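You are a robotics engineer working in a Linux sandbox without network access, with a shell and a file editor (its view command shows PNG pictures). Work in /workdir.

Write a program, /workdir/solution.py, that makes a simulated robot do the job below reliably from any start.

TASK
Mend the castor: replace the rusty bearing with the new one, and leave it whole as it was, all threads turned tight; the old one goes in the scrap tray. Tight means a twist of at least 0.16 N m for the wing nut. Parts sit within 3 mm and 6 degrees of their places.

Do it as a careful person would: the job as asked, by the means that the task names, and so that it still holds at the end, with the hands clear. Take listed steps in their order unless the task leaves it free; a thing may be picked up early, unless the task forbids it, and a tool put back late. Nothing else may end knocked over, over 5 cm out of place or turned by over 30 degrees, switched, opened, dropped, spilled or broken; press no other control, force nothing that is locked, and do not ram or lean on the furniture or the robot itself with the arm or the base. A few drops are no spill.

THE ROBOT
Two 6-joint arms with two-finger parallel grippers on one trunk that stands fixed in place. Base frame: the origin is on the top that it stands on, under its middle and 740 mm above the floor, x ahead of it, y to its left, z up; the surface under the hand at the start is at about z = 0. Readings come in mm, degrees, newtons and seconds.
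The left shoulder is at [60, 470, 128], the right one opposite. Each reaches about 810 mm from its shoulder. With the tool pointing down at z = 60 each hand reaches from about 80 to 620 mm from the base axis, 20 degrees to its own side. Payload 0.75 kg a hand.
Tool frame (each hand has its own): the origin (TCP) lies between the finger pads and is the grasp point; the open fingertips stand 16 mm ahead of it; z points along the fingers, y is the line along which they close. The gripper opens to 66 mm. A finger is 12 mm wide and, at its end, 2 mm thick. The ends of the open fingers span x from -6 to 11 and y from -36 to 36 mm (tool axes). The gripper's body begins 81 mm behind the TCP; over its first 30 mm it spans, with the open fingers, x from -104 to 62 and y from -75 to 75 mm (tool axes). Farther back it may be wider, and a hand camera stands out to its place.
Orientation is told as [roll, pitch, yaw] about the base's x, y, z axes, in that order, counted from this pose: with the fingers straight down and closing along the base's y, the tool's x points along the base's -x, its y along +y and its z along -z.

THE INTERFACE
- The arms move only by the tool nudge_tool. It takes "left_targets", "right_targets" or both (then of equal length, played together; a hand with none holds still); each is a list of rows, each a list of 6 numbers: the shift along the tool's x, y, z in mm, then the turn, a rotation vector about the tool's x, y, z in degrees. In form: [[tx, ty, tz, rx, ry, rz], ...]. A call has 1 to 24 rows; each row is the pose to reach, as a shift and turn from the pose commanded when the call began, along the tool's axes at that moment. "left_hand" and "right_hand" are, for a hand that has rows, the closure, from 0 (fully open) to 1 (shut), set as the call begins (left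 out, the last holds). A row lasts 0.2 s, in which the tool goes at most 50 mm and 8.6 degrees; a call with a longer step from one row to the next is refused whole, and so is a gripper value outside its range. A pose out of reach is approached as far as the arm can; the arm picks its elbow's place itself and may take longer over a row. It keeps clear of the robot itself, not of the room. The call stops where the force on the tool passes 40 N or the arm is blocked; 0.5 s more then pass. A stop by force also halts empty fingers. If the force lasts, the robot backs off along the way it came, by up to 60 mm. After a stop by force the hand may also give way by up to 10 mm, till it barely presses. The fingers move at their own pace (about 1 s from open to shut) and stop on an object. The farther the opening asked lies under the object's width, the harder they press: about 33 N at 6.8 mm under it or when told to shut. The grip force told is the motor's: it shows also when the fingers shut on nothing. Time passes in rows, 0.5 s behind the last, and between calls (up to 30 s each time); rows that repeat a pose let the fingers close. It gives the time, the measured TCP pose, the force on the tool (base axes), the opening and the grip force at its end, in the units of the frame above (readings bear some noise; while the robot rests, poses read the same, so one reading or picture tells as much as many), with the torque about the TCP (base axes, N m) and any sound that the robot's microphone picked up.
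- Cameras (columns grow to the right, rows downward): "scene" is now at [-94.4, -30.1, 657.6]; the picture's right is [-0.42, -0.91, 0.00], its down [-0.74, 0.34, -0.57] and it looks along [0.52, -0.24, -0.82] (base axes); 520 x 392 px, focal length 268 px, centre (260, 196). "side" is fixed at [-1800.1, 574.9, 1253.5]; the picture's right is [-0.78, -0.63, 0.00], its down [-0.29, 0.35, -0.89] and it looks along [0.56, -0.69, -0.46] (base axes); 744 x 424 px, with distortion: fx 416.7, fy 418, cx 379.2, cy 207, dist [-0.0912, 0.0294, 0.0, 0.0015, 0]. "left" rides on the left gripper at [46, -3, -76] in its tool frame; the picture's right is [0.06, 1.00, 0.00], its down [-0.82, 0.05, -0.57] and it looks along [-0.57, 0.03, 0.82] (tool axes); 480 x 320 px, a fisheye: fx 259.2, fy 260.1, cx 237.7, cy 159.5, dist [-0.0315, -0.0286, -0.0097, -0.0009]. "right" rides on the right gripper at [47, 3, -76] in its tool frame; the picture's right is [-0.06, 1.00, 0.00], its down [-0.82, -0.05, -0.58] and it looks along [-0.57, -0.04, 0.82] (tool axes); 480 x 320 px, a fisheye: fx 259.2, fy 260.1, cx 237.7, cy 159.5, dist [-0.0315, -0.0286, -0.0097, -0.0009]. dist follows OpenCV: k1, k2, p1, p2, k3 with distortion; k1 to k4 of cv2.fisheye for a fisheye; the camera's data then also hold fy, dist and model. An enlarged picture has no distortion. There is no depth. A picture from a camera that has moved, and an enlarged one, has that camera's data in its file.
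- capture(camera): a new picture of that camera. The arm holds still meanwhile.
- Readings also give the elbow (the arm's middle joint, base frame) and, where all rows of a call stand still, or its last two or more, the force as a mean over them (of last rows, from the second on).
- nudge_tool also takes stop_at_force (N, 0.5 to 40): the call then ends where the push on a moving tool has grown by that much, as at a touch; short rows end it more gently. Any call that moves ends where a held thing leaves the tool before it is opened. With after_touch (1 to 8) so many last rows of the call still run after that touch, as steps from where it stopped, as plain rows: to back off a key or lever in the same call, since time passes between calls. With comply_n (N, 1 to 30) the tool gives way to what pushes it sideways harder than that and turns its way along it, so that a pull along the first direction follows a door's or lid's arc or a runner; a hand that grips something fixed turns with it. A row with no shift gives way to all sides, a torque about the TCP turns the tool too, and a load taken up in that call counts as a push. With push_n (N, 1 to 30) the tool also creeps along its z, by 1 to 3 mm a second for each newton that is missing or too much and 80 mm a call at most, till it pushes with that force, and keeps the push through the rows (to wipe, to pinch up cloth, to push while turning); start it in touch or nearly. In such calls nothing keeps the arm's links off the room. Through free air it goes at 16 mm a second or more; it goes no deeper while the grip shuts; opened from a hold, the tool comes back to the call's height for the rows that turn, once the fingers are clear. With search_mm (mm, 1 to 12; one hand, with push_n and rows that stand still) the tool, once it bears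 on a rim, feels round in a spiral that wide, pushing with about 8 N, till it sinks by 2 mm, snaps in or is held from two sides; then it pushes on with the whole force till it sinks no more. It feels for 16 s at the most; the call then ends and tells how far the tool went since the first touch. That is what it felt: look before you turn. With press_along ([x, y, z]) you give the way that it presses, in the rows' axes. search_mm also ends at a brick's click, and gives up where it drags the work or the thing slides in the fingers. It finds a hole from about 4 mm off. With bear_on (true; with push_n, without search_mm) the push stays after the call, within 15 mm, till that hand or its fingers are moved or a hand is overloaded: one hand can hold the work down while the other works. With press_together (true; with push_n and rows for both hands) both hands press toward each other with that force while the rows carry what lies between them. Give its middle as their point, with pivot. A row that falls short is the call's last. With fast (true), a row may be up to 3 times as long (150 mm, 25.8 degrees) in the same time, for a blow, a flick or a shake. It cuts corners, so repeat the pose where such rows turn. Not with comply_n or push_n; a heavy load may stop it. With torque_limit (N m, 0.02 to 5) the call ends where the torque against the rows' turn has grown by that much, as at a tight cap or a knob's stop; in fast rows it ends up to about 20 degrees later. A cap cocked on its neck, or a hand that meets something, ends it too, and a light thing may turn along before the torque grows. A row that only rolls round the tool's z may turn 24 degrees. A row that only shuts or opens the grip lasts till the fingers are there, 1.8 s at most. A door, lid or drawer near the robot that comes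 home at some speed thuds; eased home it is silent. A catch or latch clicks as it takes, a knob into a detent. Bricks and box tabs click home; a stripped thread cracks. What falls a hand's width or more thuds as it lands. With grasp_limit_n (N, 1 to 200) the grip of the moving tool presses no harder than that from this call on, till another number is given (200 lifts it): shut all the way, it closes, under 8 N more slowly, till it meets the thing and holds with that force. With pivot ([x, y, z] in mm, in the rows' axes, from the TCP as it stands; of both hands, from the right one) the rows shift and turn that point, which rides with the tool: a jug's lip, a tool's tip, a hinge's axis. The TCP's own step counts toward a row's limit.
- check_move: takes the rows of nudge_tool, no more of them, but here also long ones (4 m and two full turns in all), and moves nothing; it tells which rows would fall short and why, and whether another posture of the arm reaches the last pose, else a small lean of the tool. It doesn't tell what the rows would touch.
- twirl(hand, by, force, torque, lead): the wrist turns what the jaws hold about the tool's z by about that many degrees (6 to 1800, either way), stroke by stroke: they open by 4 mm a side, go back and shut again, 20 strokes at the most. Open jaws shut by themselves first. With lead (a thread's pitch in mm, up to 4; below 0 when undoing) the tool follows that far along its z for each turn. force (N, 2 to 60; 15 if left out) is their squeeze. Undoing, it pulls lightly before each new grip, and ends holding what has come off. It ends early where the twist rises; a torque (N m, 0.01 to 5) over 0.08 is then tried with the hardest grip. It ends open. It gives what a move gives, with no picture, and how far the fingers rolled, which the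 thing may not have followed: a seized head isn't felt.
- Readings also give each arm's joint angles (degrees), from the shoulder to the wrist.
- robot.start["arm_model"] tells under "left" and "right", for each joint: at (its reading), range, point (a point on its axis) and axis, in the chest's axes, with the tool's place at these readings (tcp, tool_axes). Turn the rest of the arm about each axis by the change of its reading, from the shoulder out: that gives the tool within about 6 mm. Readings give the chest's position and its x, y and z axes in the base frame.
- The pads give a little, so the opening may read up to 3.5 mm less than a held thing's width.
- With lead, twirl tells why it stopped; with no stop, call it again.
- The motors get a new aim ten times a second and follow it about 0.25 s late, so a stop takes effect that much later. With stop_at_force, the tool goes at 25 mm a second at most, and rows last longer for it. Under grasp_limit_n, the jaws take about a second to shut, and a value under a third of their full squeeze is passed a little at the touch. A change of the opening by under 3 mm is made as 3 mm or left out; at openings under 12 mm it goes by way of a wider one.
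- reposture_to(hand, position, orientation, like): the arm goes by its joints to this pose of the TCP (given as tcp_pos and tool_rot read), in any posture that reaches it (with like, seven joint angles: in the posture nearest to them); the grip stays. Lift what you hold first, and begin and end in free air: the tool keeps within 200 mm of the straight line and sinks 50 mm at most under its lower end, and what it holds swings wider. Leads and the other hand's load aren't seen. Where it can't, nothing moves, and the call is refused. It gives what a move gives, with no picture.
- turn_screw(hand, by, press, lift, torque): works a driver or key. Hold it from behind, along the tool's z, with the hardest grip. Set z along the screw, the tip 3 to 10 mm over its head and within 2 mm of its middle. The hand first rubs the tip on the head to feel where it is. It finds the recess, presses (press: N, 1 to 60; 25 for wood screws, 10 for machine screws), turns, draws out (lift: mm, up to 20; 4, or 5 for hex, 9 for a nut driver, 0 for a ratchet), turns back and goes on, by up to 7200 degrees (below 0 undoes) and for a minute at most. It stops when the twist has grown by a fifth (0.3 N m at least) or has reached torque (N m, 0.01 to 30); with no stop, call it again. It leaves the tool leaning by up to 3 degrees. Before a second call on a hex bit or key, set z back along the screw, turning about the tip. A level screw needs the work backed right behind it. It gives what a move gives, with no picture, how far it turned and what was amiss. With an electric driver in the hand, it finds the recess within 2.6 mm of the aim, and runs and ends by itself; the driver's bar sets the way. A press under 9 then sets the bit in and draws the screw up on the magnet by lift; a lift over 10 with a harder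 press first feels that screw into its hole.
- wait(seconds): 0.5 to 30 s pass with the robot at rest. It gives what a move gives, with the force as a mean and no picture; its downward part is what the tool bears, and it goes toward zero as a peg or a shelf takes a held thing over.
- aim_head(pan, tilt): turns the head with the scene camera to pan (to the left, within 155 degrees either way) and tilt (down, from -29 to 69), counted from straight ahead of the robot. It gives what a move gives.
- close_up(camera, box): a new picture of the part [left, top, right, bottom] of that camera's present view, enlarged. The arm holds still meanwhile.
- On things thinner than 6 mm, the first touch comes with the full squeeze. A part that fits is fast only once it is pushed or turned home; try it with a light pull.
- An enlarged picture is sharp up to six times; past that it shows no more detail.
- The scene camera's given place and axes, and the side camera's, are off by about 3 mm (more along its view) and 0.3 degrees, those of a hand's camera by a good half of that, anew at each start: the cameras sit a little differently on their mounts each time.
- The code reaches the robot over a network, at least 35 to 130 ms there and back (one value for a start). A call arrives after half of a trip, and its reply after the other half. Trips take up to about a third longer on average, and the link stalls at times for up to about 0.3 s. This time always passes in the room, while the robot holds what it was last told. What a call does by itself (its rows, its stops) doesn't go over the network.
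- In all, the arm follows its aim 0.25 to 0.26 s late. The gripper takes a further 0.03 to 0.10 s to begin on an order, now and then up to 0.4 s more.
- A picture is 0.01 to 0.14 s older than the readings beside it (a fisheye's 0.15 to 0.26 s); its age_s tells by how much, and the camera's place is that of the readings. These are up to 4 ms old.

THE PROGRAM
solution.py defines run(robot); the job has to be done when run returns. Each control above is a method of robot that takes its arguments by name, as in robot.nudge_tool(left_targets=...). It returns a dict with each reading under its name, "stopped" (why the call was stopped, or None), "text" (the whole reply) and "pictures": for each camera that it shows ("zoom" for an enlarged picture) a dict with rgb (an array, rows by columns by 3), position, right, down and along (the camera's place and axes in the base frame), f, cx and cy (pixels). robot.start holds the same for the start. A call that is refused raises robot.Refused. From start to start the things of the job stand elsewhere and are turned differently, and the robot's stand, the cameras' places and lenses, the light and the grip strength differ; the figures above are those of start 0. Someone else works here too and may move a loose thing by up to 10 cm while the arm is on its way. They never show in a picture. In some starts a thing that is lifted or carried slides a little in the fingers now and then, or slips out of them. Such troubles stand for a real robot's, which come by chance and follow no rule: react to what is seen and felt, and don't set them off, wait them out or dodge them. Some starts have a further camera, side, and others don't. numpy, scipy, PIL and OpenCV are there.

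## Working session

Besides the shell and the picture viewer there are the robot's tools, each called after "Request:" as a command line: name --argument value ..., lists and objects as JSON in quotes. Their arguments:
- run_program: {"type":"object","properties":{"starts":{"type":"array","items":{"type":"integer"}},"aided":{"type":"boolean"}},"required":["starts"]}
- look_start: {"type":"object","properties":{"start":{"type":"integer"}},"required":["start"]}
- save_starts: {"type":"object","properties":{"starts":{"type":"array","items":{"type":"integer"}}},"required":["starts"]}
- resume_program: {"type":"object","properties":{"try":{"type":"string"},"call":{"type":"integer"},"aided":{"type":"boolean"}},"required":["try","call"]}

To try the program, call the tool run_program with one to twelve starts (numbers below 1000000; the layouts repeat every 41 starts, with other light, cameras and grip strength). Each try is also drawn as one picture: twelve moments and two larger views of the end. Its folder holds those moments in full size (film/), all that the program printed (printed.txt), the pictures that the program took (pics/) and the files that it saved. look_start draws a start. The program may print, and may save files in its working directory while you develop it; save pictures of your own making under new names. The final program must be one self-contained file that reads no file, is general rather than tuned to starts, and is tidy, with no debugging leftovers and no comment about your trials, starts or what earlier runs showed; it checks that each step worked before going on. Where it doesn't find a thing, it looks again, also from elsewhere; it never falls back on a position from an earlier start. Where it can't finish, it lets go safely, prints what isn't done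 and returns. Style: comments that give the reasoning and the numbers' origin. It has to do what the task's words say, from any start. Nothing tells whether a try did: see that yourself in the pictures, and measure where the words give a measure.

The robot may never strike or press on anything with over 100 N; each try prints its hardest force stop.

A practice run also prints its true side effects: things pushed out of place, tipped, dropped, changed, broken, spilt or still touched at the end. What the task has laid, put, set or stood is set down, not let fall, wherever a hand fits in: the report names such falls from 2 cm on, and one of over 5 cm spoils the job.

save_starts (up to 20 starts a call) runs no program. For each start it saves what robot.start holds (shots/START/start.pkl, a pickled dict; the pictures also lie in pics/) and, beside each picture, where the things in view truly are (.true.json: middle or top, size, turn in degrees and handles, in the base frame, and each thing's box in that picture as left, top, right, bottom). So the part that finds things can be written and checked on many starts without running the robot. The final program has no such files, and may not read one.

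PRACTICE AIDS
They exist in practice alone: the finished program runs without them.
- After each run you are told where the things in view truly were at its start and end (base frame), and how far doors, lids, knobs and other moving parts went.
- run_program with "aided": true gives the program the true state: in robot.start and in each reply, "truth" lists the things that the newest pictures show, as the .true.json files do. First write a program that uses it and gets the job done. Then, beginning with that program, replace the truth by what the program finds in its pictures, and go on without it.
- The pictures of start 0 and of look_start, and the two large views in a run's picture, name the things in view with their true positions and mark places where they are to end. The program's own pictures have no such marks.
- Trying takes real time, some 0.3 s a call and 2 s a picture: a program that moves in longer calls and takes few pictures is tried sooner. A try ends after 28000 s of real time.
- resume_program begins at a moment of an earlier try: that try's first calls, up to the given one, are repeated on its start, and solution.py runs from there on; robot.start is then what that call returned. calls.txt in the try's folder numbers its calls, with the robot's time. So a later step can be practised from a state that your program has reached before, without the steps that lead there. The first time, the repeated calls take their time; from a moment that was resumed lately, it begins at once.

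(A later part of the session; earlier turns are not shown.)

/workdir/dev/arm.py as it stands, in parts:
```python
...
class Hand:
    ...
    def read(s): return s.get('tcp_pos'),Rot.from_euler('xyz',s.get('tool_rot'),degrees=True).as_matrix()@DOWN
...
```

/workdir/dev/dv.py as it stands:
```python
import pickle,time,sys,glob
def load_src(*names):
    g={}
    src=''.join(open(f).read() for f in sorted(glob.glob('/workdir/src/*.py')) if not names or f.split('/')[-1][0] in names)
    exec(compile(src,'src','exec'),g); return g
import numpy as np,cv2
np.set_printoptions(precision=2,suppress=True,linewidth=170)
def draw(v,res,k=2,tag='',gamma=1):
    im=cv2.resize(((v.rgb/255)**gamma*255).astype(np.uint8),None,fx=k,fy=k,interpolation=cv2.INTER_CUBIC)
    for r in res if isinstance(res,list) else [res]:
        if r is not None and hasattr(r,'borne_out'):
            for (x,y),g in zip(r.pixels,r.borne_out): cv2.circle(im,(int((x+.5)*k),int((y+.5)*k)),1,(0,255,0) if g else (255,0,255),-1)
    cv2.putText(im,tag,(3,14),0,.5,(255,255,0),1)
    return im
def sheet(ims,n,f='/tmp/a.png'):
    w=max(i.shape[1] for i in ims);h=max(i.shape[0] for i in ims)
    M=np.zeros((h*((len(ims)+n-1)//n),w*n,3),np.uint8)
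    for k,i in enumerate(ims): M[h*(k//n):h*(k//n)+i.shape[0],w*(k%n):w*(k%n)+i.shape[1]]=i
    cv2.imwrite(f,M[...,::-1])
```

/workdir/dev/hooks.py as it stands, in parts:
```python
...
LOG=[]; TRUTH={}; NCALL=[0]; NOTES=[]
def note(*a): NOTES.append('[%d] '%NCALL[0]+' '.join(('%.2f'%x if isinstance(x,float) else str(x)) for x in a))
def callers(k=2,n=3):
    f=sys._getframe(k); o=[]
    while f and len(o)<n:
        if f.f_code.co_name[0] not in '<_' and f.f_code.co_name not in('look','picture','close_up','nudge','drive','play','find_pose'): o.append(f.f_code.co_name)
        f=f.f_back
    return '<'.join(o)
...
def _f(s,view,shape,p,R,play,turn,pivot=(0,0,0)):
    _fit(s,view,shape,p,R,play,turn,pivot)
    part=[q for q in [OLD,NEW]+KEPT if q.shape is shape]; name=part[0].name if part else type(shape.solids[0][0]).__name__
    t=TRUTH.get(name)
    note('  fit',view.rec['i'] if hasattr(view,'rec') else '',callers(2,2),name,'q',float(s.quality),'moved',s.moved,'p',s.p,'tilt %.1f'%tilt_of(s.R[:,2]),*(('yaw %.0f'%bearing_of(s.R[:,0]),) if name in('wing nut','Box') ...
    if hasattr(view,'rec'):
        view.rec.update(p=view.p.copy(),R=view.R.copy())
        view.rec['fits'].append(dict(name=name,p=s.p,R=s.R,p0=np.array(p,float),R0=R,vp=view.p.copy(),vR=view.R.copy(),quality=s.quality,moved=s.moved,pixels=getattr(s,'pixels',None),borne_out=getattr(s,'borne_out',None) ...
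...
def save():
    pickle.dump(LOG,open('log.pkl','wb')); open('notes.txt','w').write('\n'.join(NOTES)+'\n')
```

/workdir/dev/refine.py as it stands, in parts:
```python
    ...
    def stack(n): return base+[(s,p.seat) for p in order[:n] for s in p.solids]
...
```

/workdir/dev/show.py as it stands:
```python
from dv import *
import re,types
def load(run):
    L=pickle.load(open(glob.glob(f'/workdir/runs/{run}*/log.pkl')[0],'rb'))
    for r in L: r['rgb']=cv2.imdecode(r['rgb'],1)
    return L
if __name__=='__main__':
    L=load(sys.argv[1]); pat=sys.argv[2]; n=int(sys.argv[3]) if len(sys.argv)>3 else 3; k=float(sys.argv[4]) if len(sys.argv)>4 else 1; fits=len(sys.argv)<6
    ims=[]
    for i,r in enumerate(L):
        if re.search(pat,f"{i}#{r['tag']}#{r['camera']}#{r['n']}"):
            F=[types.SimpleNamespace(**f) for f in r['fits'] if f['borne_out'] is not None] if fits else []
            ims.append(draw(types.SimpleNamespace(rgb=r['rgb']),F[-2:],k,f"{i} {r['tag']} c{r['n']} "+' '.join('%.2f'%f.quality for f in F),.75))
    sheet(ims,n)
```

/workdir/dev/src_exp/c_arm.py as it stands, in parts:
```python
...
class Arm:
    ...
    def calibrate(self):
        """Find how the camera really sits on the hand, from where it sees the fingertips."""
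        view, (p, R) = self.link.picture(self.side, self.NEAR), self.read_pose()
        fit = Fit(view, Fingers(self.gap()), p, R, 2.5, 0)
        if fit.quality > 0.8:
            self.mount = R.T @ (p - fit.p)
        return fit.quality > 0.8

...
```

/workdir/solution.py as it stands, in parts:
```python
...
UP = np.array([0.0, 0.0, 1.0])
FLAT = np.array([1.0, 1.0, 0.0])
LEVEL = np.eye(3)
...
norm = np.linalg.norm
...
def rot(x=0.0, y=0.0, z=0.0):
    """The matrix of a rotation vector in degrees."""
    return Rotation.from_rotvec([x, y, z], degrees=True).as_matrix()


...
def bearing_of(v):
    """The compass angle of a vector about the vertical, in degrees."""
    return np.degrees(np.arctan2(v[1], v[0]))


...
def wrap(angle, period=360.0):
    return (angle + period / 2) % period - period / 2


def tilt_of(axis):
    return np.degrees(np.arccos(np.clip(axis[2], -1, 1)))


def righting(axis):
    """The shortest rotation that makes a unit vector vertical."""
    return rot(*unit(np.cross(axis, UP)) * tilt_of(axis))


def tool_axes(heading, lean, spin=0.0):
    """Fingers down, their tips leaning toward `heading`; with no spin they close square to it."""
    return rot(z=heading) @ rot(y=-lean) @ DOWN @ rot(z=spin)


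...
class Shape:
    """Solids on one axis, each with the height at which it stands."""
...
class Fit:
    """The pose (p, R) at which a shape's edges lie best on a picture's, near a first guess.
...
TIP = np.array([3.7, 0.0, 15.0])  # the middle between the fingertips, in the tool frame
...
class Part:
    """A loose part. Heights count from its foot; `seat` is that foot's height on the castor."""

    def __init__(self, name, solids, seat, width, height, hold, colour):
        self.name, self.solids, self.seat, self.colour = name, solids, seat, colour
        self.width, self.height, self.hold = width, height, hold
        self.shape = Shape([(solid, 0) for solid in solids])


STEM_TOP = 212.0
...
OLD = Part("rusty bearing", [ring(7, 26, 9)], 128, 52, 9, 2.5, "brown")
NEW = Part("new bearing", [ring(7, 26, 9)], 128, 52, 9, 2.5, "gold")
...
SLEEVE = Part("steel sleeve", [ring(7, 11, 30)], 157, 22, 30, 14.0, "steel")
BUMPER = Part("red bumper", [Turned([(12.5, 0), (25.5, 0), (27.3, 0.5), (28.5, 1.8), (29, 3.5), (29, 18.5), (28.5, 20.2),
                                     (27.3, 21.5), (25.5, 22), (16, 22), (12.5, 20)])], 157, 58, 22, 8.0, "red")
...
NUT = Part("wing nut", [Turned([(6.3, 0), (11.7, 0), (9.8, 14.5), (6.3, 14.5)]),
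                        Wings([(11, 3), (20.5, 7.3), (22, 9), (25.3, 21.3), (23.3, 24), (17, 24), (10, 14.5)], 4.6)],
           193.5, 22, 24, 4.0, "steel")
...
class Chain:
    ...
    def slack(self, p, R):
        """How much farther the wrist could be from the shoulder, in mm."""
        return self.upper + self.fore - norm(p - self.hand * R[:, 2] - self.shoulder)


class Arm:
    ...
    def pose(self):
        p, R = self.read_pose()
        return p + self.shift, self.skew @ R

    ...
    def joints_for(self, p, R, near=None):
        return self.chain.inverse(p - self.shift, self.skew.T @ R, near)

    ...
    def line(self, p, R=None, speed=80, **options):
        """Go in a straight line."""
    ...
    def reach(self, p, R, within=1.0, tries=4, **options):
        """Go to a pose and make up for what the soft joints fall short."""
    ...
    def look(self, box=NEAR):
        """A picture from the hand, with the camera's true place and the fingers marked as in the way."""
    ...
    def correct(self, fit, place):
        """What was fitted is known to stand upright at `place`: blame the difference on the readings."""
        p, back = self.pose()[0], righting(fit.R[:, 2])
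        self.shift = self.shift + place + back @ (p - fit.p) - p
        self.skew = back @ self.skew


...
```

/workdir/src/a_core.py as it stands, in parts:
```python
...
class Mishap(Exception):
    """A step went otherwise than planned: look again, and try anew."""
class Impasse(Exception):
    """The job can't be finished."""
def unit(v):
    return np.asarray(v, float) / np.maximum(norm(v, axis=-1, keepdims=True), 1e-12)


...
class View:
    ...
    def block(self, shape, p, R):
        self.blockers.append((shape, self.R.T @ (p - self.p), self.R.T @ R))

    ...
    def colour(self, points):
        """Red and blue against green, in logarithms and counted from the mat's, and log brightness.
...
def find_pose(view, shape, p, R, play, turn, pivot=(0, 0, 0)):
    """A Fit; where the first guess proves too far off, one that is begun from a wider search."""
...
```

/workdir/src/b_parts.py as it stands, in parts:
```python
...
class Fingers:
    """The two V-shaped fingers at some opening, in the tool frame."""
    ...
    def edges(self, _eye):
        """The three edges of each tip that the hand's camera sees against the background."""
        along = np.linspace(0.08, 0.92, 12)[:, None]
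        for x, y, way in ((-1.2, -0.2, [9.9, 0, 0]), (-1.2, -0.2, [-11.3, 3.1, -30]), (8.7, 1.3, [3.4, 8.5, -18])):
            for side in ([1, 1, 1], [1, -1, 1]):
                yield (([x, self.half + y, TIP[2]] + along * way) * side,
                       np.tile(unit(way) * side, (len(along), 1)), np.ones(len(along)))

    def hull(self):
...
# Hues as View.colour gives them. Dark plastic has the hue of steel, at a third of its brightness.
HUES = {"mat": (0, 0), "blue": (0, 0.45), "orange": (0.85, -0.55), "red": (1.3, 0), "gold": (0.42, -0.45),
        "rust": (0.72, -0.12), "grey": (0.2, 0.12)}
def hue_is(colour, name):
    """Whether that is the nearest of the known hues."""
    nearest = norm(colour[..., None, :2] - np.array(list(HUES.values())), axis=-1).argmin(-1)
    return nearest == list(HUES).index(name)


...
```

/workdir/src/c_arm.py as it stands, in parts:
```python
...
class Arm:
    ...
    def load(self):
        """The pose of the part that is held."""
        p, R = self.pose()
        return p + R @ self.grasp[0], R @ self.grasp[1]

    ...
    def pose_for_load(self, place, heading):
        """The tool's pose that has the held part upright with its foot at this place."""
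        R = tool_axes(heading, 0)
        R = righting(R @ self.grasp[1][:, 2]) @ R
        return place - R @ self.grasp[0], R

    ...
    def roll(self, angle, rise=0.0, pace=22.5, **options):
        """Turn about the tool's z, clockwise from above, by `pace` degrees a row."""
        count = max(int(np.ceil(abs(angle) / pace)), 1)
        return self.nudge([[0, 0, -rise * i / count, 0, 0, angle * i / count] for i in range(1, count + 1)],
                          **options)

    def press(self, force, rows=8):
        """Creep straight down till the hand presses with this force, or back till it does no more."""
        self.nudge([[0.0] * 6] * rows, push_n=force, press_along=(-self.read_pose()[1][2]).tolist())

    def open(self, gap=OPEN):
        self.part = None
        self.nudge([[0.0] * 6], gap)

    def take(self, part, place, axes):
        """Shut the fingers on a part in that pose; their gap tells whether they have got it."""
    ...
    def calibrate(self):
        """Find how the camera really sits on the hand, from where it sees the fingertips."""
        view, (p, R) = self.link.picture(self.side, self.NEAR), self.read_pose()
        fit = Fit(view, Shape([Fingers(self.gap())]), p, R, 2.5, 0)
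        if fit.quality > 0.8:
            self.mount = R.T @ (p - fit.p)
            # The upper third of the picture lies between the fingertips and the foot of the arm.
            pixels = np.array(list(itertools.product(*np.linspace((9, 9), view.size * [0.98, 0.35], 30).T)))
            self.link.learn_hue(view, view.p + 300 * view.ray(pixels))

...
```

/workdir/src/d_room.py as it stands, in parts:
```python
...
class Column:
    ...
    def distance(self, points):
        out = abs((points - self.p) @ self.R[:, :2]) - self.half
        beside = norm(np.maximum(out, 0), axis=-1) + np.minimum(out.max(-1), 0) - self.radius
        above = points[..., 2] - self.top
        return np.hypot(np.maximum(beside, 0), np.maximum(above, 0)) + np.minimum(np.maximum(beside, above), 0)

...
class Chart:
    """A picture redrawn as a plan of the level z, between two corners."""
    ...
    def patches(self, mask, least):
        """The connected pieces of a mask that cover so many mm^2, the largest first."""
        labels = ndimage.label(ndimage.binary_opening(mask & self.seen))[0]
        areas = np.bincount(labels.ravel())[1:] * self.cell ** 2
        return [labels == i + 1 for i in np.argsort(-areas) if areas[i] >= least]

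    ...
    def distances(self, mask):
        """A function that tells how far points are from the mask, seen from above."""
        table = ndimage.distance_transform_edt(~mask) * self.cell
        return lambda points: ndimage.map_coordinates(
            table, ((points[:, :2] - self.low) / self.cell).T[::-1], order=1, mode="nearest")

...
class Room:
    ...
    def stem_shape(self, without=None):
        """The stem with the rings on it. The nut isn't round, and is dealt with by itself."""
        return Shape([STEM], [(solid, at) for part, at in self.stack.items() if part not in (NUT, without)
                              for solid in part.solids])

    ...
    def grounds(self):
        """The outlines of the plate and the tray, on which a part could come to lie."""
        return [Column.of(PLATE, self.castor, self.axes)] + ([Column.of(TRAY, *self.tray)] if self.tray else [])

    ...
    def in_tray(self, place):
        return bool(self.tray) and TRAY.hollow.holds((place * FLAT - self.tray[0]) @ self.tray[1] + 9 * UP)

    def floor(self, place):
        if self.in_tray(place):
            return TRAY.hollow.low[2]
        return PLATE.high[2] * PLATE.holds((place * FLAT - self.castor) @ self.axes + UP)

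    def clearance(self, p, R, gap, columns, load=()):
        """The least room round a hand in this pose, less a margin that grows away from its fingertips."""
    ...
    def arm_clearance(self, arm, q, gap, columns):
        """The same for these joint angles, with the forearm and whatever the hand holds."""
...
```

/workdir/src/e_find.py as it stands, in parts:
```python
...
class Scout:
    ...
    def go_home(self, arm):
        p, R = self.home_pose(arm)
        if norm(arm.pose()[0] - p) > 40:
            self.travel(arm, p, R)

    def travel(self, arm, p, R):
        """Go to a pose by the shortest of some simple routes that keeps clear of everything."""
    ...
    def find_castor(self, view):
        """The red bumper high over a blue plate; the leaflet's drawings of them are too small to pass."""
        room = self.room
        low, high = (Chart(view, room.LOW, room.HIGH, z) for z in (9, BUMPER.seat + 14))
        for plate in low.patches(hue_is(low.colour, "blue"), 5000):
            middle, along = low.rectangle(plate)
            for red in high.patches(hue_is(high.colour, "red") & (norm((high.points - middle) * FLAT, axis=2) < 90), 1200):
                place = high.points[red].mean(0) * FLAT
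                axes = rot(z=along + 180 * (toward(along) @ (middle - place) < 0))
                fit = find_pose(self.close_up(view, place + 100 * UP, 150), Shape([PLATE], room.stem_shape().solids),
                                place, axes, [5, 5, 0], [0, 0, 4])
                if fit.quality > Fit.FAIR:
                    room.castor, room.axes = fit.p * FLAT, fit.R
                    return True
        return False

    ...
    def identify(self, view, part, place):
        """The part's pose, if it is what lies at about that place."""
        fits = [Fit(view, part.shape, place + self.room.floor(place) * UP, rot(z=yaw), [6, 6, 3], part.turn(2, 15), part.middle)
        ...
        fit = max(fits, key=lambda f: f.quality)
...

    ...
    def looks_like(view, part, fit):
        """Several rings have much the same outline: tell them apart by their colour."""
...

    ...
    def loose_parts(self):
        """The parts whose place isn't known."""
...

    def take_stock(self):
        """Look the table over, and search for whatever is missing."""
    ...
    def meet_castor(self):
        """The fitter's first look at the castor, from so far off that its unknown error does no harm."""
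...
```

```bash
cd /workdir; cat > src/f_job.py <<'EOF'
# ---------------------------------------------------------------------------------------------
# The job
# ---------------------------------------------------------------------------------------------

class Job(Scout):
    ASIDE, SCRAP, CASTOR = "aside", "in the scrap tray", "on the castor"
    HOVER = 60  # the height from which the hand looks at what lies on the table
    TIGHT = 0.32  # N m: twice what is asked, since the wrist's friction blurs the reading by half of that

    def __init__(self, robot):
        super().__init__(robot)
        self.tight = True  # the nut
        self.steps = ([(part, self.ASIDE) for part in KEPT[::-1]] + [(OLD, self.SCRAP)]
                      + [(part, self.CASTOR) for part in [NEW] + KEPT])

    # ----- On the table -----

    def stance(self, arm, part, place, headings, leans, least=1.0):
        """The most natural attitude, and opening, in which the hand has room to come down on a place."""
        room, natural = self.room, arm.heading(place)
        columns, options = room.columns(without=part), []
        for heading, lean in itertools.product(headings, leans):
            options.append((abs(wrap(heading - natural)) / 25 + abs(lean - leans[0]) / 7, heading, lean))
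        best = np.inf, None
        for cost, heading, lean in sorted(options):
            R = tool_axes(heading, lean)
            p = place + max(part.hold, 2.5) * UP - R @ part.pinch
            if cost > best[0] or arm.slack(p + self.HOVER * UP, R) < 15:
                continue
            for gap, price in ((OPEN, 0), (min(part.width + 7, OPEN), 1)):
                spare = min(room.clearance(p + rise * UP, R, gap, columns) for rise in (0, 20, 40, self.HOVER))
                total = cost + price + max(12 - spare, 0) ** 2 / 15
                if spare > least and total < best[0]:
                    q = arm.joints_for(p, R)
                    if q is not None and room.arm_clearance(arm, q, gap, columns) > least - 20 * bool(arm.part):
                        best = total, (R, gap)
        return best[1]

    def headings_round(self, arm, place):
        return arm.heading(place) + np.arange(-105, 106, 7.5)

    def nut_lean(self):
        """The nut is turned about the tool's axis, which is to be as upright as the arm's reach allows."""
        arm, place = self.fitter, self.room.castor + (THREAD_END + NUT.hold + TIP[2]) * UP
        return next((lean for lean in np.arange(0, 12, 0.5)
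                     if arm.slack(place, tool_axes(arm.heading(place), lean)) > 9), 12)

    def grasp_for(self, arm, part):
        place, axes = self.room.lying[part]
        if part.winged:
            wings = bearing_of(axes[:, 0])
            return self.stance(arm, part, place, (wings, wings + 180), self.nut_lean() + np.array([0, 8, 16, 24]))
        return self.stance(arm, part, place, self.headings_round(arm, place), (self.LEAN, 22, 29, 36))

    def pick_up(self, part, arms):
        """With the first of these arms that can."""
        room = self.room
        arm, grasp = next(((arm, grasp) for arm in arms if (grasp := self.grasp_for(arm, part))), (None, None))
        if not arm:
            raise Mishap(f"no hand can get at the {part.name}")
        (R, gap), place = grasp, room.lying[part][0]
        p = place + max(part.hold, 2.5) * UP - R @ part.pinch
        self.use(arm)
        self.travel(arm, p + self.HOVER * UP, R)
        self.spot_lying(arm, part)
        over = p + (part.height - part.hold + 8) * UP
        arm.reach(over, R, 2, 2, rest=1)
        view = arm.look()
        fit = find_pose(view, part.shape, *room.lying[part], 2, part.turn(1, 4), part.middle)
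        if fit.quality < Fit.FAIR:
            del room.lying[part]
            raise Mishap(f"the {part.name} isn't under the hand")
        arm.correct(view, fit, place)
        axes = righting(fit.R[:, 2]) @ fit.R
        if part.winged:
            R = rot(z=wrap(bearing_of(axes[:, 0]) - bearing_of(R[:, 0]), 180)) @ R
        if gap < OPEN:
            arm.open(gap)
        arm.reach(over, R, 1.2, 3)
        arm.reach(p, R, 1.0, 3)
        arm.take(part, place, axes)
        del room.lying[part]
        arm.line(arm.pose()[0] + self.HOVER * UP)

    def spot_lying(self, arm, part, own=False):
        """Find a part below the hand, and correct the arm by it. If the hand has only just put it
        there (`own`), it is rather the part's place that isn't known exactly."""
        room, view = self.room, arm.look()
        place, axes = room.lying.pop(part)
        fit = find_pose(view, part.shape, place, axes, 4, part.turn(2, 6), part.middle)
        if fit.quality < Fit.GOOD or not self.looks_like(view, part, fit):
            chart = Chart(view, place - 70, place + 70, place[2] + part.height / 2, cell=1.5)
            found = (self.identify(view, part, spot) for spot in chart.spots(part, ~chart.seen)[:2])
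            fit = next(filter(None, found), None)
        if not fit or tilt_of(fit.R[:, 2]) > 12 or abs(fit.p[2] - place[2]) > 15:
            raise Mishap(f"the {part.name} isn't where it lay")
        # The readings are less than 20 mm off: any more, and it is the part that has moved.
        moved = norm((fit.p - place) * FLAT) > 20
        if own or moved:
            place = fit.p * FLAT + room.floor(fit.p) * UP
        arm.correct(view, fit, place)
        room.lying[part] = place, righting(fit.R[:, 2]) @ fit.R
        if moved and not own:
            raise Mishap(f"the {part.name} has been moved")

    def way_down(self, arm, place, least=1.0):
        """The heading in which the arm can set down what it holds at this place, or None."""
        lean = tilt_of(-arm.grasp[1][:, 2])
        stance = self.stance(arm, arm.part, place, self.headings_round(arm, place)[8:-8], [lean], least)
        return bearing_of(stance[0][:, 1]) - 90 if stance else None

    def free_spot(self, arm, taker):
        """A place on the bare mat where the arm can put its part down and the taker can pick it up."""
        room, part = self.room, arm.part
        spots = np.array(list(itertools.product(range(80, 480, 15), range(-420, 421, 15), [0])), float)
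        columns = room.columns() + room.grounds()
        spare = np.minimum(room.to_clutter(spots), np.min([column.distance(spots) for column in columns], 0))
        # Comfortably within reach, near the castor, and with room for open fingers all round.
        cost = (sum(np.maximum(abs(norm((spots - a.chain.shoulder) * FLAT, axis=1) - 400) - 60, 0) for a in (arm, taker))
                + 0.3 * norm(spots - room.castor, axis=1) + 6 * np.maximum(70 - spare, 0))
        if NEW in room.lying:
            cost += 2 * np.maximum(130 - norm(spots - room.lying[NEW][0], axis=1), 0)
        cost[spare < part.radius + 14] = np.inf
        for least, count in ((10, 60), (2, 300)):
            for spot in spots[np.argsort(cost)[:min(count, np.isfinite(cost).sum())]]:
                if self.way_down(arm, spot, least) is not None and (taker is arm or self.stance(
                        taker, part, spot, self.headings_round(taker, spot)[8:-8], (self.LEAN, 22, 29), least)):
                    return spot
        raise Impasse(f"there is no free place for the {part.name}")

    def set_down(self, arm, place):
        room, part = self.room, arm.part
        heading = self.way_down(arm, place)
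        self.use(arm)
        self.travel(arm, *arm.pose_for_load(place + (self.HOVER + 10) * UP, heading))
        self.check_ground(arm, place)
        # The fingertips may reach lower than the part. The last centimetre is felt for.
        p, R = arm.pose_for_load(place, heading)
        p = p + max(place[2] - (p + R @ TIP)[2], 0) * UP
        arm.reach(p + 11 * UP, R, 3, 2)
        for _ in range(3):
            arm.press(3)
            if arm.pose()[0][2] < p[2] + 7:
                break
        else:
            raise Mishap(f"something is in the way under the {part.name}")
        at, axes = arm.load()
        room.lying[part] = at * FLAT + place[2] * UP, righting(axes[:, 2]) @ axes
        arm.open(min(arm.gap() + 14, OPEN))
        arm.line(arm.pose()[0] + self.HOVER * UP, rest=2)
        arm.open()
        self.spot_lying(arm, part, own=True)

    def check_ground(self, arm, place):
        """Someone may have moved the tray, or have put something on the free place."""
        room = self.room
        if room.in_tray(place):
            arm.look()
            view = arm.look(None)
            fit = find_pose(view, Shape([TRAY]), *room.tray, 6, [2, 2, 3], 14 * UP)
            chart = Chart(view, fit.p - 35, fit.p + 35)
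            if fit.quality > Fit.FAIR and norm(fit.p - room.tray[0]) < 22 and hue_is(
                    chart.colour[chart.seen], "orange").mean() > 0.7:
                return arm.correct(view, fit, room.tray[0])
        else:
            chart = Chart(arm.look(), place - 50, place + 50)
            if not chart.patches(~chart.mat & (norm((chart.points - place) * FLAT, axis=2) < arm.part.radius + 10), 120):
                return None
        self.take_stock()
        raise Mishap("the place to set it down has changed")

    # ----- On the stem -----

    def gate_pose(self):
        arm, castor = self.fitter, self.room.castor
        R = tool_axes(arm.heading(castor), self.LEAN)
        return castor + (self.GATE + 3) * UP - R @ TIP, R

    def go_over_stem(self, p, R):
        arm = self.fitter
        self.use(arm)
        if norm((arm.tip() - self.room.castor) * FLAT) > 15:
            self.travel(arm, p, R)
        arm.reach(p, R, 5, 2, rest=1)

    def sight(self, play=2.0, doubtful=None):
        """Correct the fitter's pose by a look at the castor, leaving out a part whose place is in doubt."""
        arm, room = self.fitter, self.room
        view = arm.look()
        blockers = list(view.blockers)
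        for part in {doubtful, NUT} & room.stack.keys():
            view.block(part.shape, room.castor + room.stack[part], rot(z=room.wings))
        fit = find_pose(view, room.stem_shape(doubtful), room.castor, LEVEL, play, [0.4 * play, 0.4 * play, 0], 160 * UP)
        if fit.quality < Fit.FAIR:
            raise Mishap("the castor doesn't look as it should")
        arm.correct(view, fit, room.castor)
        view.blockers = blockers
        return view

    def gauge(self, part, play=2.0, spins=(0,)):
        """See whether a part is on the stem, about where it is thought to be, and note just how it sits."""
        room, view = self.room, self.sight(play, doubtful=part)
        view.block(room.stem_shape(without=part), room.castor, LEVEL)
        free = 0.4 if part.winged else 1.0  # the thread centres the nut; the rings have play
        fit = max((find_pose(view, part.shape, room.castor + room.stack[part], rot(z=room.wings + spin),
                             [free, free, 1.5], part.turn(0.5 * free, 10), part.middle) for spin in spins),
                  key=lambda f: f.quality)
        at = fit.p - room.castor
        if fit.quality < Fit.FAIR - 0.07 or at[2] < part.seat - 3 or norm(at * FLAT) > 4 or not self.looks_like(view, part, fit):
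            return False
        room.stack[part] = at
        if part.winged:
            room.wings = bearing_of(fit.R[:, 0])
        return True

    def seated(self, part):
        return part in self.room.stack and self.room.stack[part][2] < part.seat + 2

    def confirm(self, part, **options):
        """Like gauge; a part that isn't found where it should be is looked for all along the stem."""
        room = self.room
        heights = [room.stack.get(part, part.seat * UP), *np.arange(part.seat, STEM_TOP - 2, 8)[:, None] * UP]
        for room.stack[part] in heights:
            try:
                if self.gauge(part, **options):
                    return
            except Mishap:
                continue
        del room.stack[part]
        raise Mishap(f"the {part.name} isn't on the stem")

    def grip_on_stem(self, part, pulling):
        arm, room = self.fitter, self.room
        self.go_over_stem(*self.gate_pose())
        self.confirm(part, play=3.0)
        place, heading, hold = room.castor + room.stack[part], arm.heading(room.castor), part.hold
        over = place + (part.height + 8) * UP
        if part in (OLD, NEW) and pulling:
            # A bearing is a tight fit. Only a deep grip will pull it, and the fingertips find room
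            # for that between the fork's legs, where they close along the wheel.
            square = heading + wrap(bearing_of(room.axes[:, 1]) - heading, 180)
            heading, hold = square, -6.5
        R = tool_axes(heading, self.LEAN)
        if abs(wrap(heading - arm.heading(room.castor))) > 5:
            self.move_on_stem(over[2] - arm.tip()[2], wrap(heading - bearing_of(-arm.pose()[1][:, 0])), 60)
        arm.reach(over - R @ TIP, R, 2, 2, rest=1)
        self.sight()
        arm.reach(over - R @ TIP, R, 1.2, 3)
        arm.reach(place + hold * UP - R @ TIP, R, 1.0, 4)
        arm.take(part, place, LEVEL)
        del room.stack[part]

    def move_on_stem(self, rise, turn, speed):
        """Move the fingertips up the stem and round it, in short enough pieces that they keep to it."""
        arm = self.fitter
        pieces = int(abs(turn) / 25) + 1
        for _ in range(pieces):
            R = rot(z=turn / pieces) @ arm.pose()[1]
            arm.line(arm.tip() + rise / pieces * UP - R @ TIP, R, speed)

    def draw_off(self):
        """Lift the held part off the stem. The arm gives about a millimetre to the newton, so by how
        much it stays behind tells how hard it pulls."""
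        arm, behind, step = self.fitter, 0.0, 10.0
        while (left := self.GATE - 3 - arm.load()[0][2]) > 4:
            before = arm.tip()[2]
            # On the way up the hand turns toward where it reaches farthest.
            turn = wrap(arm.heading(self.room.castor) - bearing_of(-arm.pose()[1][:, 0]))
            step = min(step, left)
            self.move_on_stem(step, turn * min(step / max(left - 35, 1), 1) * (step > 10), 60 if behind < 8 else 20)
            rose = arm.tip()[2] - before
            behind += step - rose
            step = 6.0 if rose < 0.6 * step else 100.0 if behind < 8 else 14.0
            if behind > 50:
                raise Mishap(f"the {arm.part.name} won't come off")

    def poise(self, place, heading):
        """Bring the held part's foot to a place over the stem, as closely as the camera can tell."""
        arm = self.fitter
        for _ in range(4):
            arm.reach(*arm.pose_for_load(place, heading), 0.6, 4, rest=1)
            seen = self.sight(1.5).load_seen
            miss = arm.load()[0] - place
            if seen and norm(miss * FLAT) < 0.9 and abs(miss[2]) < 3:
                return
        if not seen or norm(miss * FLAT) > 2:
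            raise Mishap(f"the {arm.part.name} can't be lined up")

    def thread_on(self, top, aim, heading):
        """Lead the held part's bore over something whose top is at this height and offset."""
        arm, place = self.fitter, self.room.castor + aim * FLAT
        for _ in range(3):
            self.poise(place + (top + 6) * UP, heading)
            # If it misses, this is how far the soft arm is bent: some 10 N.
            arm.line(*arm.pose_for_load(place + (top - 10) * UP, heading), speed=20)
            if arm.load()[0][2] > top - 5:
                self.sight()
            at, axes = arm.load()
            if at[2] < top - 2.5 and tilt_of(axes[:, 2]) < 12:
                return
            arm.press(2, rows=4)
            arm.line(arm.pose()[0] + 12 * UP, speed=40)
        raise Mishap(f"the {arm.part.name} doesn't go on")

    def put_on(self):
        arm, room = self.fitter, self.room
        part, heading = arm.part, arm.heading(room.castor)
        self.go_over_stem(*arm.pose_for_load(room.castor + (self.GATE - 6 * part.winged) * UP, heading))
        self.sight(3.0)
        self.thread_on(STEM_TOP, np.zeros(3), heading)
        if part is NUT:
            arm.press(3, rows=5)
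            room.wings, self.tight = bearing_of(arm.load()[1][:, 0]), False
            return self.let_go(THREAD_END)
        if part is BUMPER:
            self.thread_on(SLEEVE.seat + SLEEVE.height, room.stack[SLEEVE], heading)
        return self.push_home()

    def push_home(self):
        """Lower the held part to its seat; one that sticks is pushed, but no harder than it needs."""
        arm = self.fitter
        part, force = arm.part, 4
        if part is not NEW:
            arm.line(arm.pose()[0] + (part.seat + 3 - arm.load()[0][2]) * UP, speed=45)
        for _ in range(20):
            before = arm.load()[0][2]
            arm.press(force, rows=8 if before < part.seat + 8 else 20)
            now = arm.load()[0][2]
            if before - now < 1 and now < part.seat + 3.5 or now < part.seat + 2 and force == 4:
                break
            if before - now < min(12, (before - part.seat) / 2):
                if force == 30:
                    break
                force = min(force + (8 if force == 4 else 4), 30)
        if force > 4:
            arm.press(3)
        self.let_go(max(arm.load()[0][2], part.seat) if force > 4 else part.seat)

    def let_go(self, height):
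        arm, part = self.fitter, self.fitter.part
        self.room.stack[part] = height * UP
        arm.open()
        if not part.winged:
            arm.line(arm.pose()[0] + min(30, self.GATE - arm.tip()[2]) * UP, rest=2)
        self.confirm(part)

    # ----- The wing nut -----

    def nut_pose(self, spin, rise=0.0):
        room = self.room
        R = tool_axes(self.fitter.heading(room.castor), self.nut_lean(), spin)
        return room.castor + (room.stack[NUT][2] + NUT.hold + rise) * UP - R @ NUT.pinch, R

    def spin(self):
        """How far the wrist is rolled, clockwise from above."""
        arm = self.fitter
        return wrap(arm.heading(self.room.castor) - bearing_of(-arm.pose()[1][:, 0]))

    def approach_nut(self):
        """Come down with the open fingers on both sides of the nut, which they clear at any roll."""
        arm = self.fitter
        if norm(arm.pose()[0] - self.nut_pose(0)[0]) > 12:
            self.go_over_stem(*self.gate_pose())
            self.confirm(NUT, play=3.0, spins=(0, 45, 90, 135))
            arm.reach(*self.nut_pose(0), 2, 3, rest=1)
            self.confirm(NUT)

    def grip_nut(self, sense):
        """Grip the hub between the wings, with the wrist wound back for a stroke in that sense."""
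        arm, room = self.fitter, self.room
        spin = -sense * 15 + wrap(arm.heading(room.castor) - room.wings + sense * 15, 180)
        arm.roll(spin - self.spin())
        arm.reach(*self.nut_pose(spin), 1.5, 3, rest=1)
        arm.take(NUT, room.castor + room.stack[NUT], rot(z=room.wings))
        return spin

    def stroke(self, sense, **options):
        """Turn the nut by up to half a turn, let go, and see where that has brought it."""
        arm, room = self.fitter, self.room
        spin = self.grip_nut(sense)
        stopped = self.turn_nut(sense * 88 - spin, **options)
        turned = self.spin() - spin
        arm.open()
        room.wings -= turned
        room.stack[NUT] = room.stack[NUT] - turned / 360 * PITCH * UP
        arm.roll(-sense * 88 - self.spin())
        self.confirm(NUT, spins=(0, sense * 35))
        return stopped

    def turn_nut(self, angle, pace=22.5, **options):
        arm, calls = self.fitter, int(abs(angle) / pace / 24) + 1
        return any(arm.roll(angle / calls, -angle / calls / 360 * PITCH, pace, **options) for _ in range(calls))

    def unscrew(self):
        arm, room = self.fitter, self.room
        self.approach_nut()
        self.tight = False
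        for _ in range(22):
            if room.stack[NUT][2] > THREAD_END - 0.9:
                break
            self.stroke(-1)
        else:
            raise Mishap("the wing nut doesn't come up")
        # A last half turn brings it clear of the thread, and the wings into line with the hand.
        self.stroke(-1)
        arm.roll(-self.grip_nut(-1))
        before = arm.tip()[2]
        arm.line(arm.pose()[0] + 10 * UP, speed=25)
        if arm.tip()[2] - before < 5:
            arm.line(arm.pose()[0] - 6 * UP, speed=25)
            arm.open()
            room.stack[NUT] = room.stack[NUT] - UP
            raise Mishap("the wing nut is still on its thread")
        del room.stack[NUT]
        arm.line(*arm.pose_for_load(arm.load()[0] * FLAT + (STEM_TOP + 3) * UP, arm.heading(room.castor)), speed=30)
        p, R = self.gate_pose()
        arm.line(p - 12 * UP, R)

    def tighten(self):
        room = self.room
        self.approach_nut()
        for _ in range(26):
            # The wrist follows a quarter of a second late: go slowly where the nut may seat.
            near = room.stack[NUT][2] < NUT.seat + 1.6
            if self.stroke(1, pace=3.5 if near else 22.5, torque_limit=self.TIGHT):
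                if not self.seated(NUT):
                    self.stroke(-1)
                    raise Mishap("the wing nut binds before it is down")
                self.tight = True
                return
        raise Mishap("the wing nut doesn't get tight")

    # ----- The order of things -----

    def holder(self, part):
        return next((arm for arm in self.arms if arm.part is part), None)

    def is_done(self, part, goal):
        room = self.room
        if goal == self.CASTOR:
            return self.seated(part) and (self.tight or part is not NUT)
        return part in room.lying and (goal == self.ASIDE or room.in_tray(room.lying[part][0]))

    def advance(self, part, goal):
        """Take a part one step nearer to its goal, from wherever it is."""
        room, arm = self.room, self.holder(part)
        if part in room.stack and part is NUT:
            self.tighten() if goal == self.CASTOR else self.unscrew()
        elif part in room.stack:
            self.grip_on_stem(part, pulling=goal != self.CASTOR)
            self.push_home() if goal == self.CASTOR else self.draw_off()
        elif part in room.lying:
            end = room.tray[0] if goal == self.SCRAP else room.castor
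            self.pick_up(part, sorted(self.arms, key=lambda a: norm(a.chain.shoulder - end)))
        elif not arm:
            self.find_again(part)
        elif goal == self.CASTOR and arm is self.fitter:
            self.put_on()
        elif goal == self.SCRAP and self.way_down(arm, room.tray[0] + room.floor(room.tray[0]) * UP) is not None:
            self.set_down(arm, room.tray[0] + room.floor(room.tray[0]) * UP)
        else:
            other = next(a for a in self.arms if a is not arm)
            self.set_down(arm, self.free_spot(arm, other if goal == self.SCRAP else self.fitter))

    def find_again(self, part):
        self.take_stock()
        if part in self.loose_parts():
            self.go_over_stem(*self.gate_pose())
            self.confirm(part, play=3.0, spins=(0, 45, 90, 135) if part.winged else (0,))

    def withdraw(self):
        """After a mishap: open empty hands, and lift them straight out of wherever they are."""
        for arm in self.arms:
            if not arm.part and arm.gap() < OPEN - 3:
                arm.open()
            if self.room.castor is not None and norm((arm.tip() - self.room.castor) * FLAT) < 20:
                if arm.part:
                    self.draw_off()
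                else:
                    arm.roll(-self.spin())
                    arm.line(*self.gate_pose())
            elif arm.tip()[2] < self.HOVER - 10:
                arm.line(arm.pose()[0] + (self.HOVER - arm.tip()[2]) * UP)

    def persist(self, done, step, what):
        mishaps = 0
        while not done():
            try:
                if mishaps and troubled:
                    self.withdraw()
                troubled = False
                step()
            except Mishap as mishap:
                print(f"{what}: {mishap}")
                mishaps, troubled = mishaps + 1, True
                if mishaps > 5:
                    raise Impasse(f"{what}: {mishap}") from None

    def begin(self):
        self.take_stock()
        if self.loose_parts() or not self.room.tray:
            raise Mishap("the new bearing or the scrap tray can't be seen")
        self.meet_castor()

    def mend(self):
        self.persist(lambda: self.room.tray and self.fitter.errors and not self.loose_parts(), self.begin, "Looking round")
        while self.steps:
            part, goal = self.steps[0]
            self.persist(lambda: self.is_done(part, goal), lambda: self.advance(part, goal), f"Putting the {part.name} {goal}")
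            del self.steps[0]
        self.withdraw()
        for arm in self.arms:
            self.go_home(arm)


EOF
cat > dev/full.py <<'EOF'
import io
class Pk(pickle.Pickler):
    def persistent_id(s,o): return ('part',o.name) if isinstance(o,Part) else ('robot',) if o is ROBOT[0] else None
class Upk(pickle.Unpickler):
    def persistent_load(s,i): return ROBOT[0] if i[0]=='robot' else [p for p in [OLD,NEW]+KEPT if p.name==i[1]][0]
ROBOT=[None]; CK={}
def state_of(J):
    A=lambda a:{k:v for k,v in vars(a).items() if k not in('link','chain')}
    d=dict(arms=[A(a) for a in J.arms],room={k:v for k,v in vars(J.room).items() if not k.startswith('to_')},maps=MAPS[-2:],hues=J.link.mat_hues,state={k:v for k,v in J.link.state.items() if k not in('pictures',)},
           job={k:v for k,v in vars(J).items() if k not in('link','room','arms','fitter')},fitter=J.fitter and J.fitter.side,truth=TRUTH)
    b=io.BytesIO(); Pk(b).dump(d); return b.getvalue()
MAPS=[]
_dist=Chart.distances
def _d(s,mask): MAPS.append((s.low,s.cell,np.packbits(mask),mask.shape)); return _dist(s,mask)
Chart.distances=_d
def restore(robot,run,n):
    d=Upk(io.BytesIO(pickle.load(open(glob.glob('/workdir/runs/%s*/ck.pkl'%run)[0],'rb'))[n])).load()
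    import types
    st={**d['state'],**robot.start}; st['arm_model']=d['state']['arm_model']; J=Job(types.SimpleNamespace(start={**st,**{k:d['state'][k] for k in('chest position','chest axes')}})); J.link.robot=robot; J.link.mat_hues=d['hues']
    for a,x in zip(J.arms,d['arms']): vars(a).update(x)
    vars(J.room).update(d['room']); vars(J).update(d['job']); J.fitter=d['fitter'] and [a for a in J.arms if a.side==d['fitter']][0]; TRUTH.update(d['truth'])
    J.room.to_clutter,J.room.to_bulk=[Chart.distances(types.SimpleNamespace(low=l,cell=c),np.unpackbits(m)[:sh[0]*sh[1]].reshape(sh)>0) for l,c,m,sh in d['maps']]
    NCALL[0]=n; return J
_adv=Job.advance
def _a(J,part,goal):
    CK[NCALL[0]]=state_of(J); where='held' if J.holder(part) else 'stem' if part in J.room.stack else 'lying' if part in J.room.lying else 'lost'
    note('== STEP',part.name,where,'->',goal,'t %.0f'%J.link.state['clock'],'cpu %.0f'%time.process_time()); return _adv(J,part,goal)
Job.advance=_a
_mi=Mishap.__init__
def _m(s,*a): _mi(s,*a); note('!! MISHAP',*a,callers(2,4))
Mishap.__init__=_m
def run(robot):
    ROBOT[0]=robot; t0=time.time(); J=None
    for t in robot.start.get('truth',[]): TRUTH[t['name']]=t
    try:
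        J=restore(robot,*RESUME) if RESUME else Job(robot)
        main(J)
    except Exception: traceback.print_exc(file=sys.stdout,limit=-4)
    if J: print('left',[(p.name,g) for p,g in J.steps[:1]],'calls',NCALL[0],'pics',len(LOG),'real %.0f'%(time.time()-t0),'cpu %.0f'%time.process_time())
    save(); pickle.dump(CK,open('ck.pkl','wb'))
def main(J): J.mend()
EOF
cat > dev/mk.sh <<'EOF'
#!/bin/sh
# mk.sh [RUN CALL] [extra.py]
cd /workdir; cat src/*.py dev/hooks.py dev/full.py > solution.py
if [ -n "$2" ]; then echo "RESUME=('$1',$2)" >> solution.py; [ -n "$3" ] && cat dev/$3 >> solution.py; else echo "RESUME=None" >> solution.py; [ -n "$1" ] && cat dev/$1 >> solution.py; fi
python -c "import runpy; runpy.run_path('solution.py')['run']" && python -m pyflakes solution.py 2>/dev/null | head -5
EOF
sh dev/mk.sh
```

```text
(no output)
```

Request:
run_program --starts '[13]' --aided true

```text
start 13: the program ran to its end; ended at 18 s after 16 calls; force stops 0; side effects: none; picture: runs/027_start13/film.png
truly, at the start (base frame, mm): new bearing middle [116.0, 50.0, 5.0], turned 70.0 degrees; top race middle [350.0, 70.0, 141.0], turned -90.0 degrees; dust cover middle [350.0, 70.0, 151.0], turned -90.0 degrees; steel sleeve middle [350.0, 70.0, 172.0], turned -90.0 degrees; red bumper middle [350.0, 70.0, 168.0], turned -90.0 degrees; thick washer middle [350.0, 70.0, 190.0], turned -90.0 degrees; wing nut middle [350.0, 70.0, 206.0], turned -90.0 degrees; rusty bearing middle [350.0, 70.0, 133.0], turned -90.0 degrees; castor scrap top [330.0, -230.0, 4.0], turned -90.0 degrees; letter o tile middle [320.0, 515.0, 29.0], turned -90.0 degrees; rupee tile middle [235.0, 515.0, 29.0], turned -90.0 degrees; figure nine tile middle [320.0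, 585.0, 29.0], turned -90.0 degrees; letter y tile middle [235.0, 585.0, 29.0], turned -90.0 degrees; figure one tile middle [405.0, 585.0, 29.0], turned -90.0 degrees; tile stand middle [320.0, 585.0, 8.0], turned -90.0 degrees; letter i tile middle [320.0, 655.0, 29.0], turned -90.0 degrees
truly, at the end (base frame, mm): new bearing middle [116.0, 50.0, 5.0], turned 70.0 degrees; top race middle [350.0, 70.0, 141.0], turned -90.0 degrees; dust cover middle [350.0, 70.0, 151.0], turned -90.0 degrees; steel sleeve middle [350.0, 70.0, 172.0], turned -90.0 degrees; red bumper middle [350.0, 70.0, 168.0], turned -90.0 degrees; thick washer middle [350.0, 70.0, 190.0], turned -90.0 degrees; wing nut middle [350.0, 70.0, 206.0], turned -90.0 degrees; rusty bearing middle [350.0, 70.0, 133.0], turned -90.0 degrees; castor scrap top [330.0, -230.0, 4.0], turned -90.0 degrees; rupee tile middle [235.0, 515.0, 29.0], turned -90.0 degrees; letter o tile middle [320.0, 515.0, 29.0], turned -90.0 degrees; scrap tray middle [330.0, -230.0, 14.0], turned -90.0 degrees; letter y tile middle [235.0, 585.0, 29.0], turned -90.0 degrees; figure nine tile middle [320.0, 585.0, 29.0], turned -90.0 degrees; tile stand middle [320.0, 585.0, 8.0], turned -90.0 degrees; figure one tile middle [405.0, 585.0, 29.0], turned -90.0 degrees
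Traceback (most recent call last):
  File "solution.py", line 1655, in persist
    step()
    ~~~~^^
  File "solution.py", line 1666, in begin
    self.meet_castor()
    ~~~~~~~~~~~~~~~~^^
  File "solution.py", line 1150, in meet_castor
    self.use(arm)
    ~~~~~~~~^^^^^
  File "solution.py", line 1044, in use
    raise Impasse(f"the {arm.side} hand's camera doesn't show its fingers")
<run_path>.Impasse: the left hand's camera doesn't show its fingers
left [('wing nut', 'aside')] calls 16 pics 7 real 16 cpu 1
```

```bash
cd /workdir; cat runs/027*/notes.txt; wc -l solution.py src/*; cd dev; python show.py 027 '.' 4 .7
```

```text
[1]     l swing<travel 11 tip [238.5 376.6 306.2] F [ 4. -0.  6.] Tz -0.08 gap 65.90 j7 0 
[2]     r swing<travel 11 tip [ 237.9 -375.4  306. ] F [ 4. -1.  5.] Tz 0.11 gap 65.90 j7 0 
[5]   fit 1 find_castor<take_stock Box q 0.74 moved [14.5  2.9  0.  -0.   0.  -1.3] p [351.6  71.6   0. ] tilt 0.0 yaw -91
[6]   fit 2 find_tray<take_stock Box q 0.80 moved [-2.2  0.8  0.  -0.  -0.   0.2] p [ 331.5 -230.5    0. ] tilt 0.0 yaw 90
[7]   fit 3 identify<search_view new bearing q 0.97 moved [ 0.2  0.1  2.4  0.3 -0.5  0. ] p [115.2  50.1   2.4] tilt 0.6 TRUE [116.0, 50.0, 5.0] 0.00 70.00 0
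[7]   fit 3 identify<search_view new bearing q 0.97 moved [-0.1 -0.   0.4  0.   0.   0. ] p [115.1  50.1   2.7] tilt 0.6 TRUE [116.0, 50.0, 5.0] 0.00 70.00 0
[7]   colour scene new bearing True 0.44 -0.73 5.00 share 1.00
[8]     l swing<travel 4 tip [241.5 373.7 302.5] F [-4. -2. -5.] Tz 0.15 gap 65.90 j7 0 
[9]     l open<use 1 tip [241.5 373.7 302.6] F [-3. -0. -3.] Tz 0.15 gap 65.90 j7 0 
[10]   fit 4 calibrate<use Fingers q 0.00 moved [0. 0. 0. 0. 0. 0.] p [241.3 373.8 318. ] tilt 165.5
[11]     l swing<travel 9 tip [241.7 375.1 302.3] F [-4. -1. -6.] Tz 0.16 gap 65.90 j7 -32 
[12]     l open<use 1 tip [241.7 375.1 302.5] F [-4. -2. -6.] Tz 0.17 gap 65.90 j7 -32 
[13]   fit 5 calibrate<use Fingers q 0.00 moved [0. 0. 0. 0. 0. 0.] p [241.7 375.4 317.9] tilt 165.1
[14]     l swing<travel 15 tip [239.3 377.1 306.5] F [ 2.  1. -3.] Tz -0.15 gap 65.90 j7 31 
[15]     l open<use 1 tip [239.3 377.1 306.7] F [ 2.  1. -2.] Tz -0.10 gap 65.90 j7 31 
[16]   fit 6 calibrate<use Fingers q 0.00 moved [0. 0. 0. 0. 0. 0.] p [238.9 377.2 322.1] tilt 164.5
  1773 solution.py
   364 src/a_core.py
   110 src/b_parts.py
   298 src/c_arm.py
   143 src/d_room.py
   248 src/e_find.py
   515 src/f_job.py
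  3451 total
```

View /tmp/a.png

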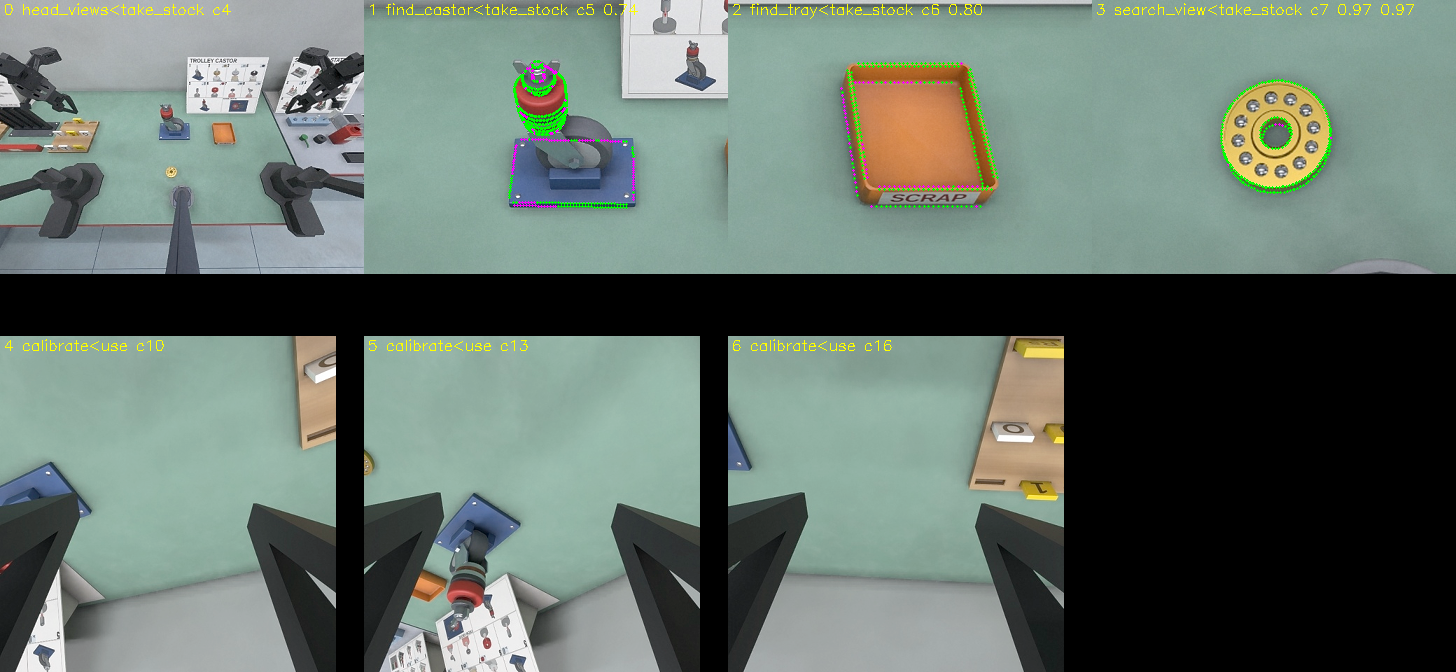

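```bash
cd /workdir; cat > dev/ed.py <<'EOF'
import glob
def rep(old,new,count=1):
    hits=[f for f in sorted(glob.glob('/workdir/src/*.py')) if old in open(f).read()]
    assert len(hits)==1,(hits,old[:80])
    s=open(hits[0]).read(); assert count==0 or s.count(old)==count,(s.count(old),old[:80])
    open(hits[0],'w').write(s.replace(old,new))
def redef(name,new,indent='    '):
    """replace a whole method/function by name"""
    import re
    pat=re.compile(r'^(?:%s@\w+\n)?%sdef %s\(.*?(?=^%s(?:def |@|# -----|class )|^\S|\Z)'%(indent,indent,name,indent),re.S|re.M)
    hits=[(f,m) for f in sorted(glob.glob('/workdir/src/*.py')) for m in pat.finditer(open(f).read())]
    assert len(hits)==1,(name,[h[0] for h in hits])
    f,m=hits[0]; s=open(f).read(); tail=m.group(0)[len(m.group(0).rstrip('\n')):]
    open(f,'w').write(s[:m.start()]+(new.strip('\n')+tail if new else '')+s[m.end():])
EOF
cd dev; python - <<'EOF'
from ed import *
rep('''        along = np.linspace(0.08, 0.92, 12)[:, None]
        for x, y, way in ((-1.2, -0.2, [9.9, 0, 0]), (-1.2, -0.2, [-11.3, 3.1, -30]), (8.7, 1.3, [3.4, 8.5, -18])):
            for side in ([1, 1, 1], [1, -1, 1]):
                yield (([x, self.half + y, TIP[2]] + along * way) * side,
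                       np.tile(unit(way) * side, (len(along), 1)), np.ones(len(along)))
''','''        lines = ((-1.2, -0.2, [9.9, 0, 0]), (-1.2, -0.2, [-11.3, 3.1, -30]), (8.7, 1.3, [3.4, 8.5, -18]))
        points, tangents = zip(*((([x, self.half + y, TIP[2]] + np.multiply(way, t)) * side, unit(way) * side)
                                 for x, y, way in lines for t in np.linspace(0.08, 0.92, 12)
                                 for side in ([1, 1, 1], [1, -1, 1])))
        return np.array(points), np.array(tangents), np.ones(len(points))
''')
rep('Fit(view, Shape([Fingers(self.gap())]), p, R, 2.5, 0)','Fit(view, Fingers(self.gap()), p, R, 2.5, 0)')
rep('"gold": (0.42, -0.45)','"gold": (0.42, -0.6)')
rep('place, axes, [5, 5, 0], [0, 0, 4])','place, axes, [8, 5, 2], [0.3, 0.3, 4])')
rep('room.castor, room.axes = fit.p * FLAT, fit.R','room.castor, room.axes = fit.p * FLAT, righting(fit.R[:, 2]) @ fit.R')
EOF
sed -i "s/else type(shape.solids\[0\]\[0\]).__name__/else type(shape.solids[0][0] if hasattr(shape,'solids') else shape).__name__/" hooks.py; sh mk.sh
```

```text
(no output)
```

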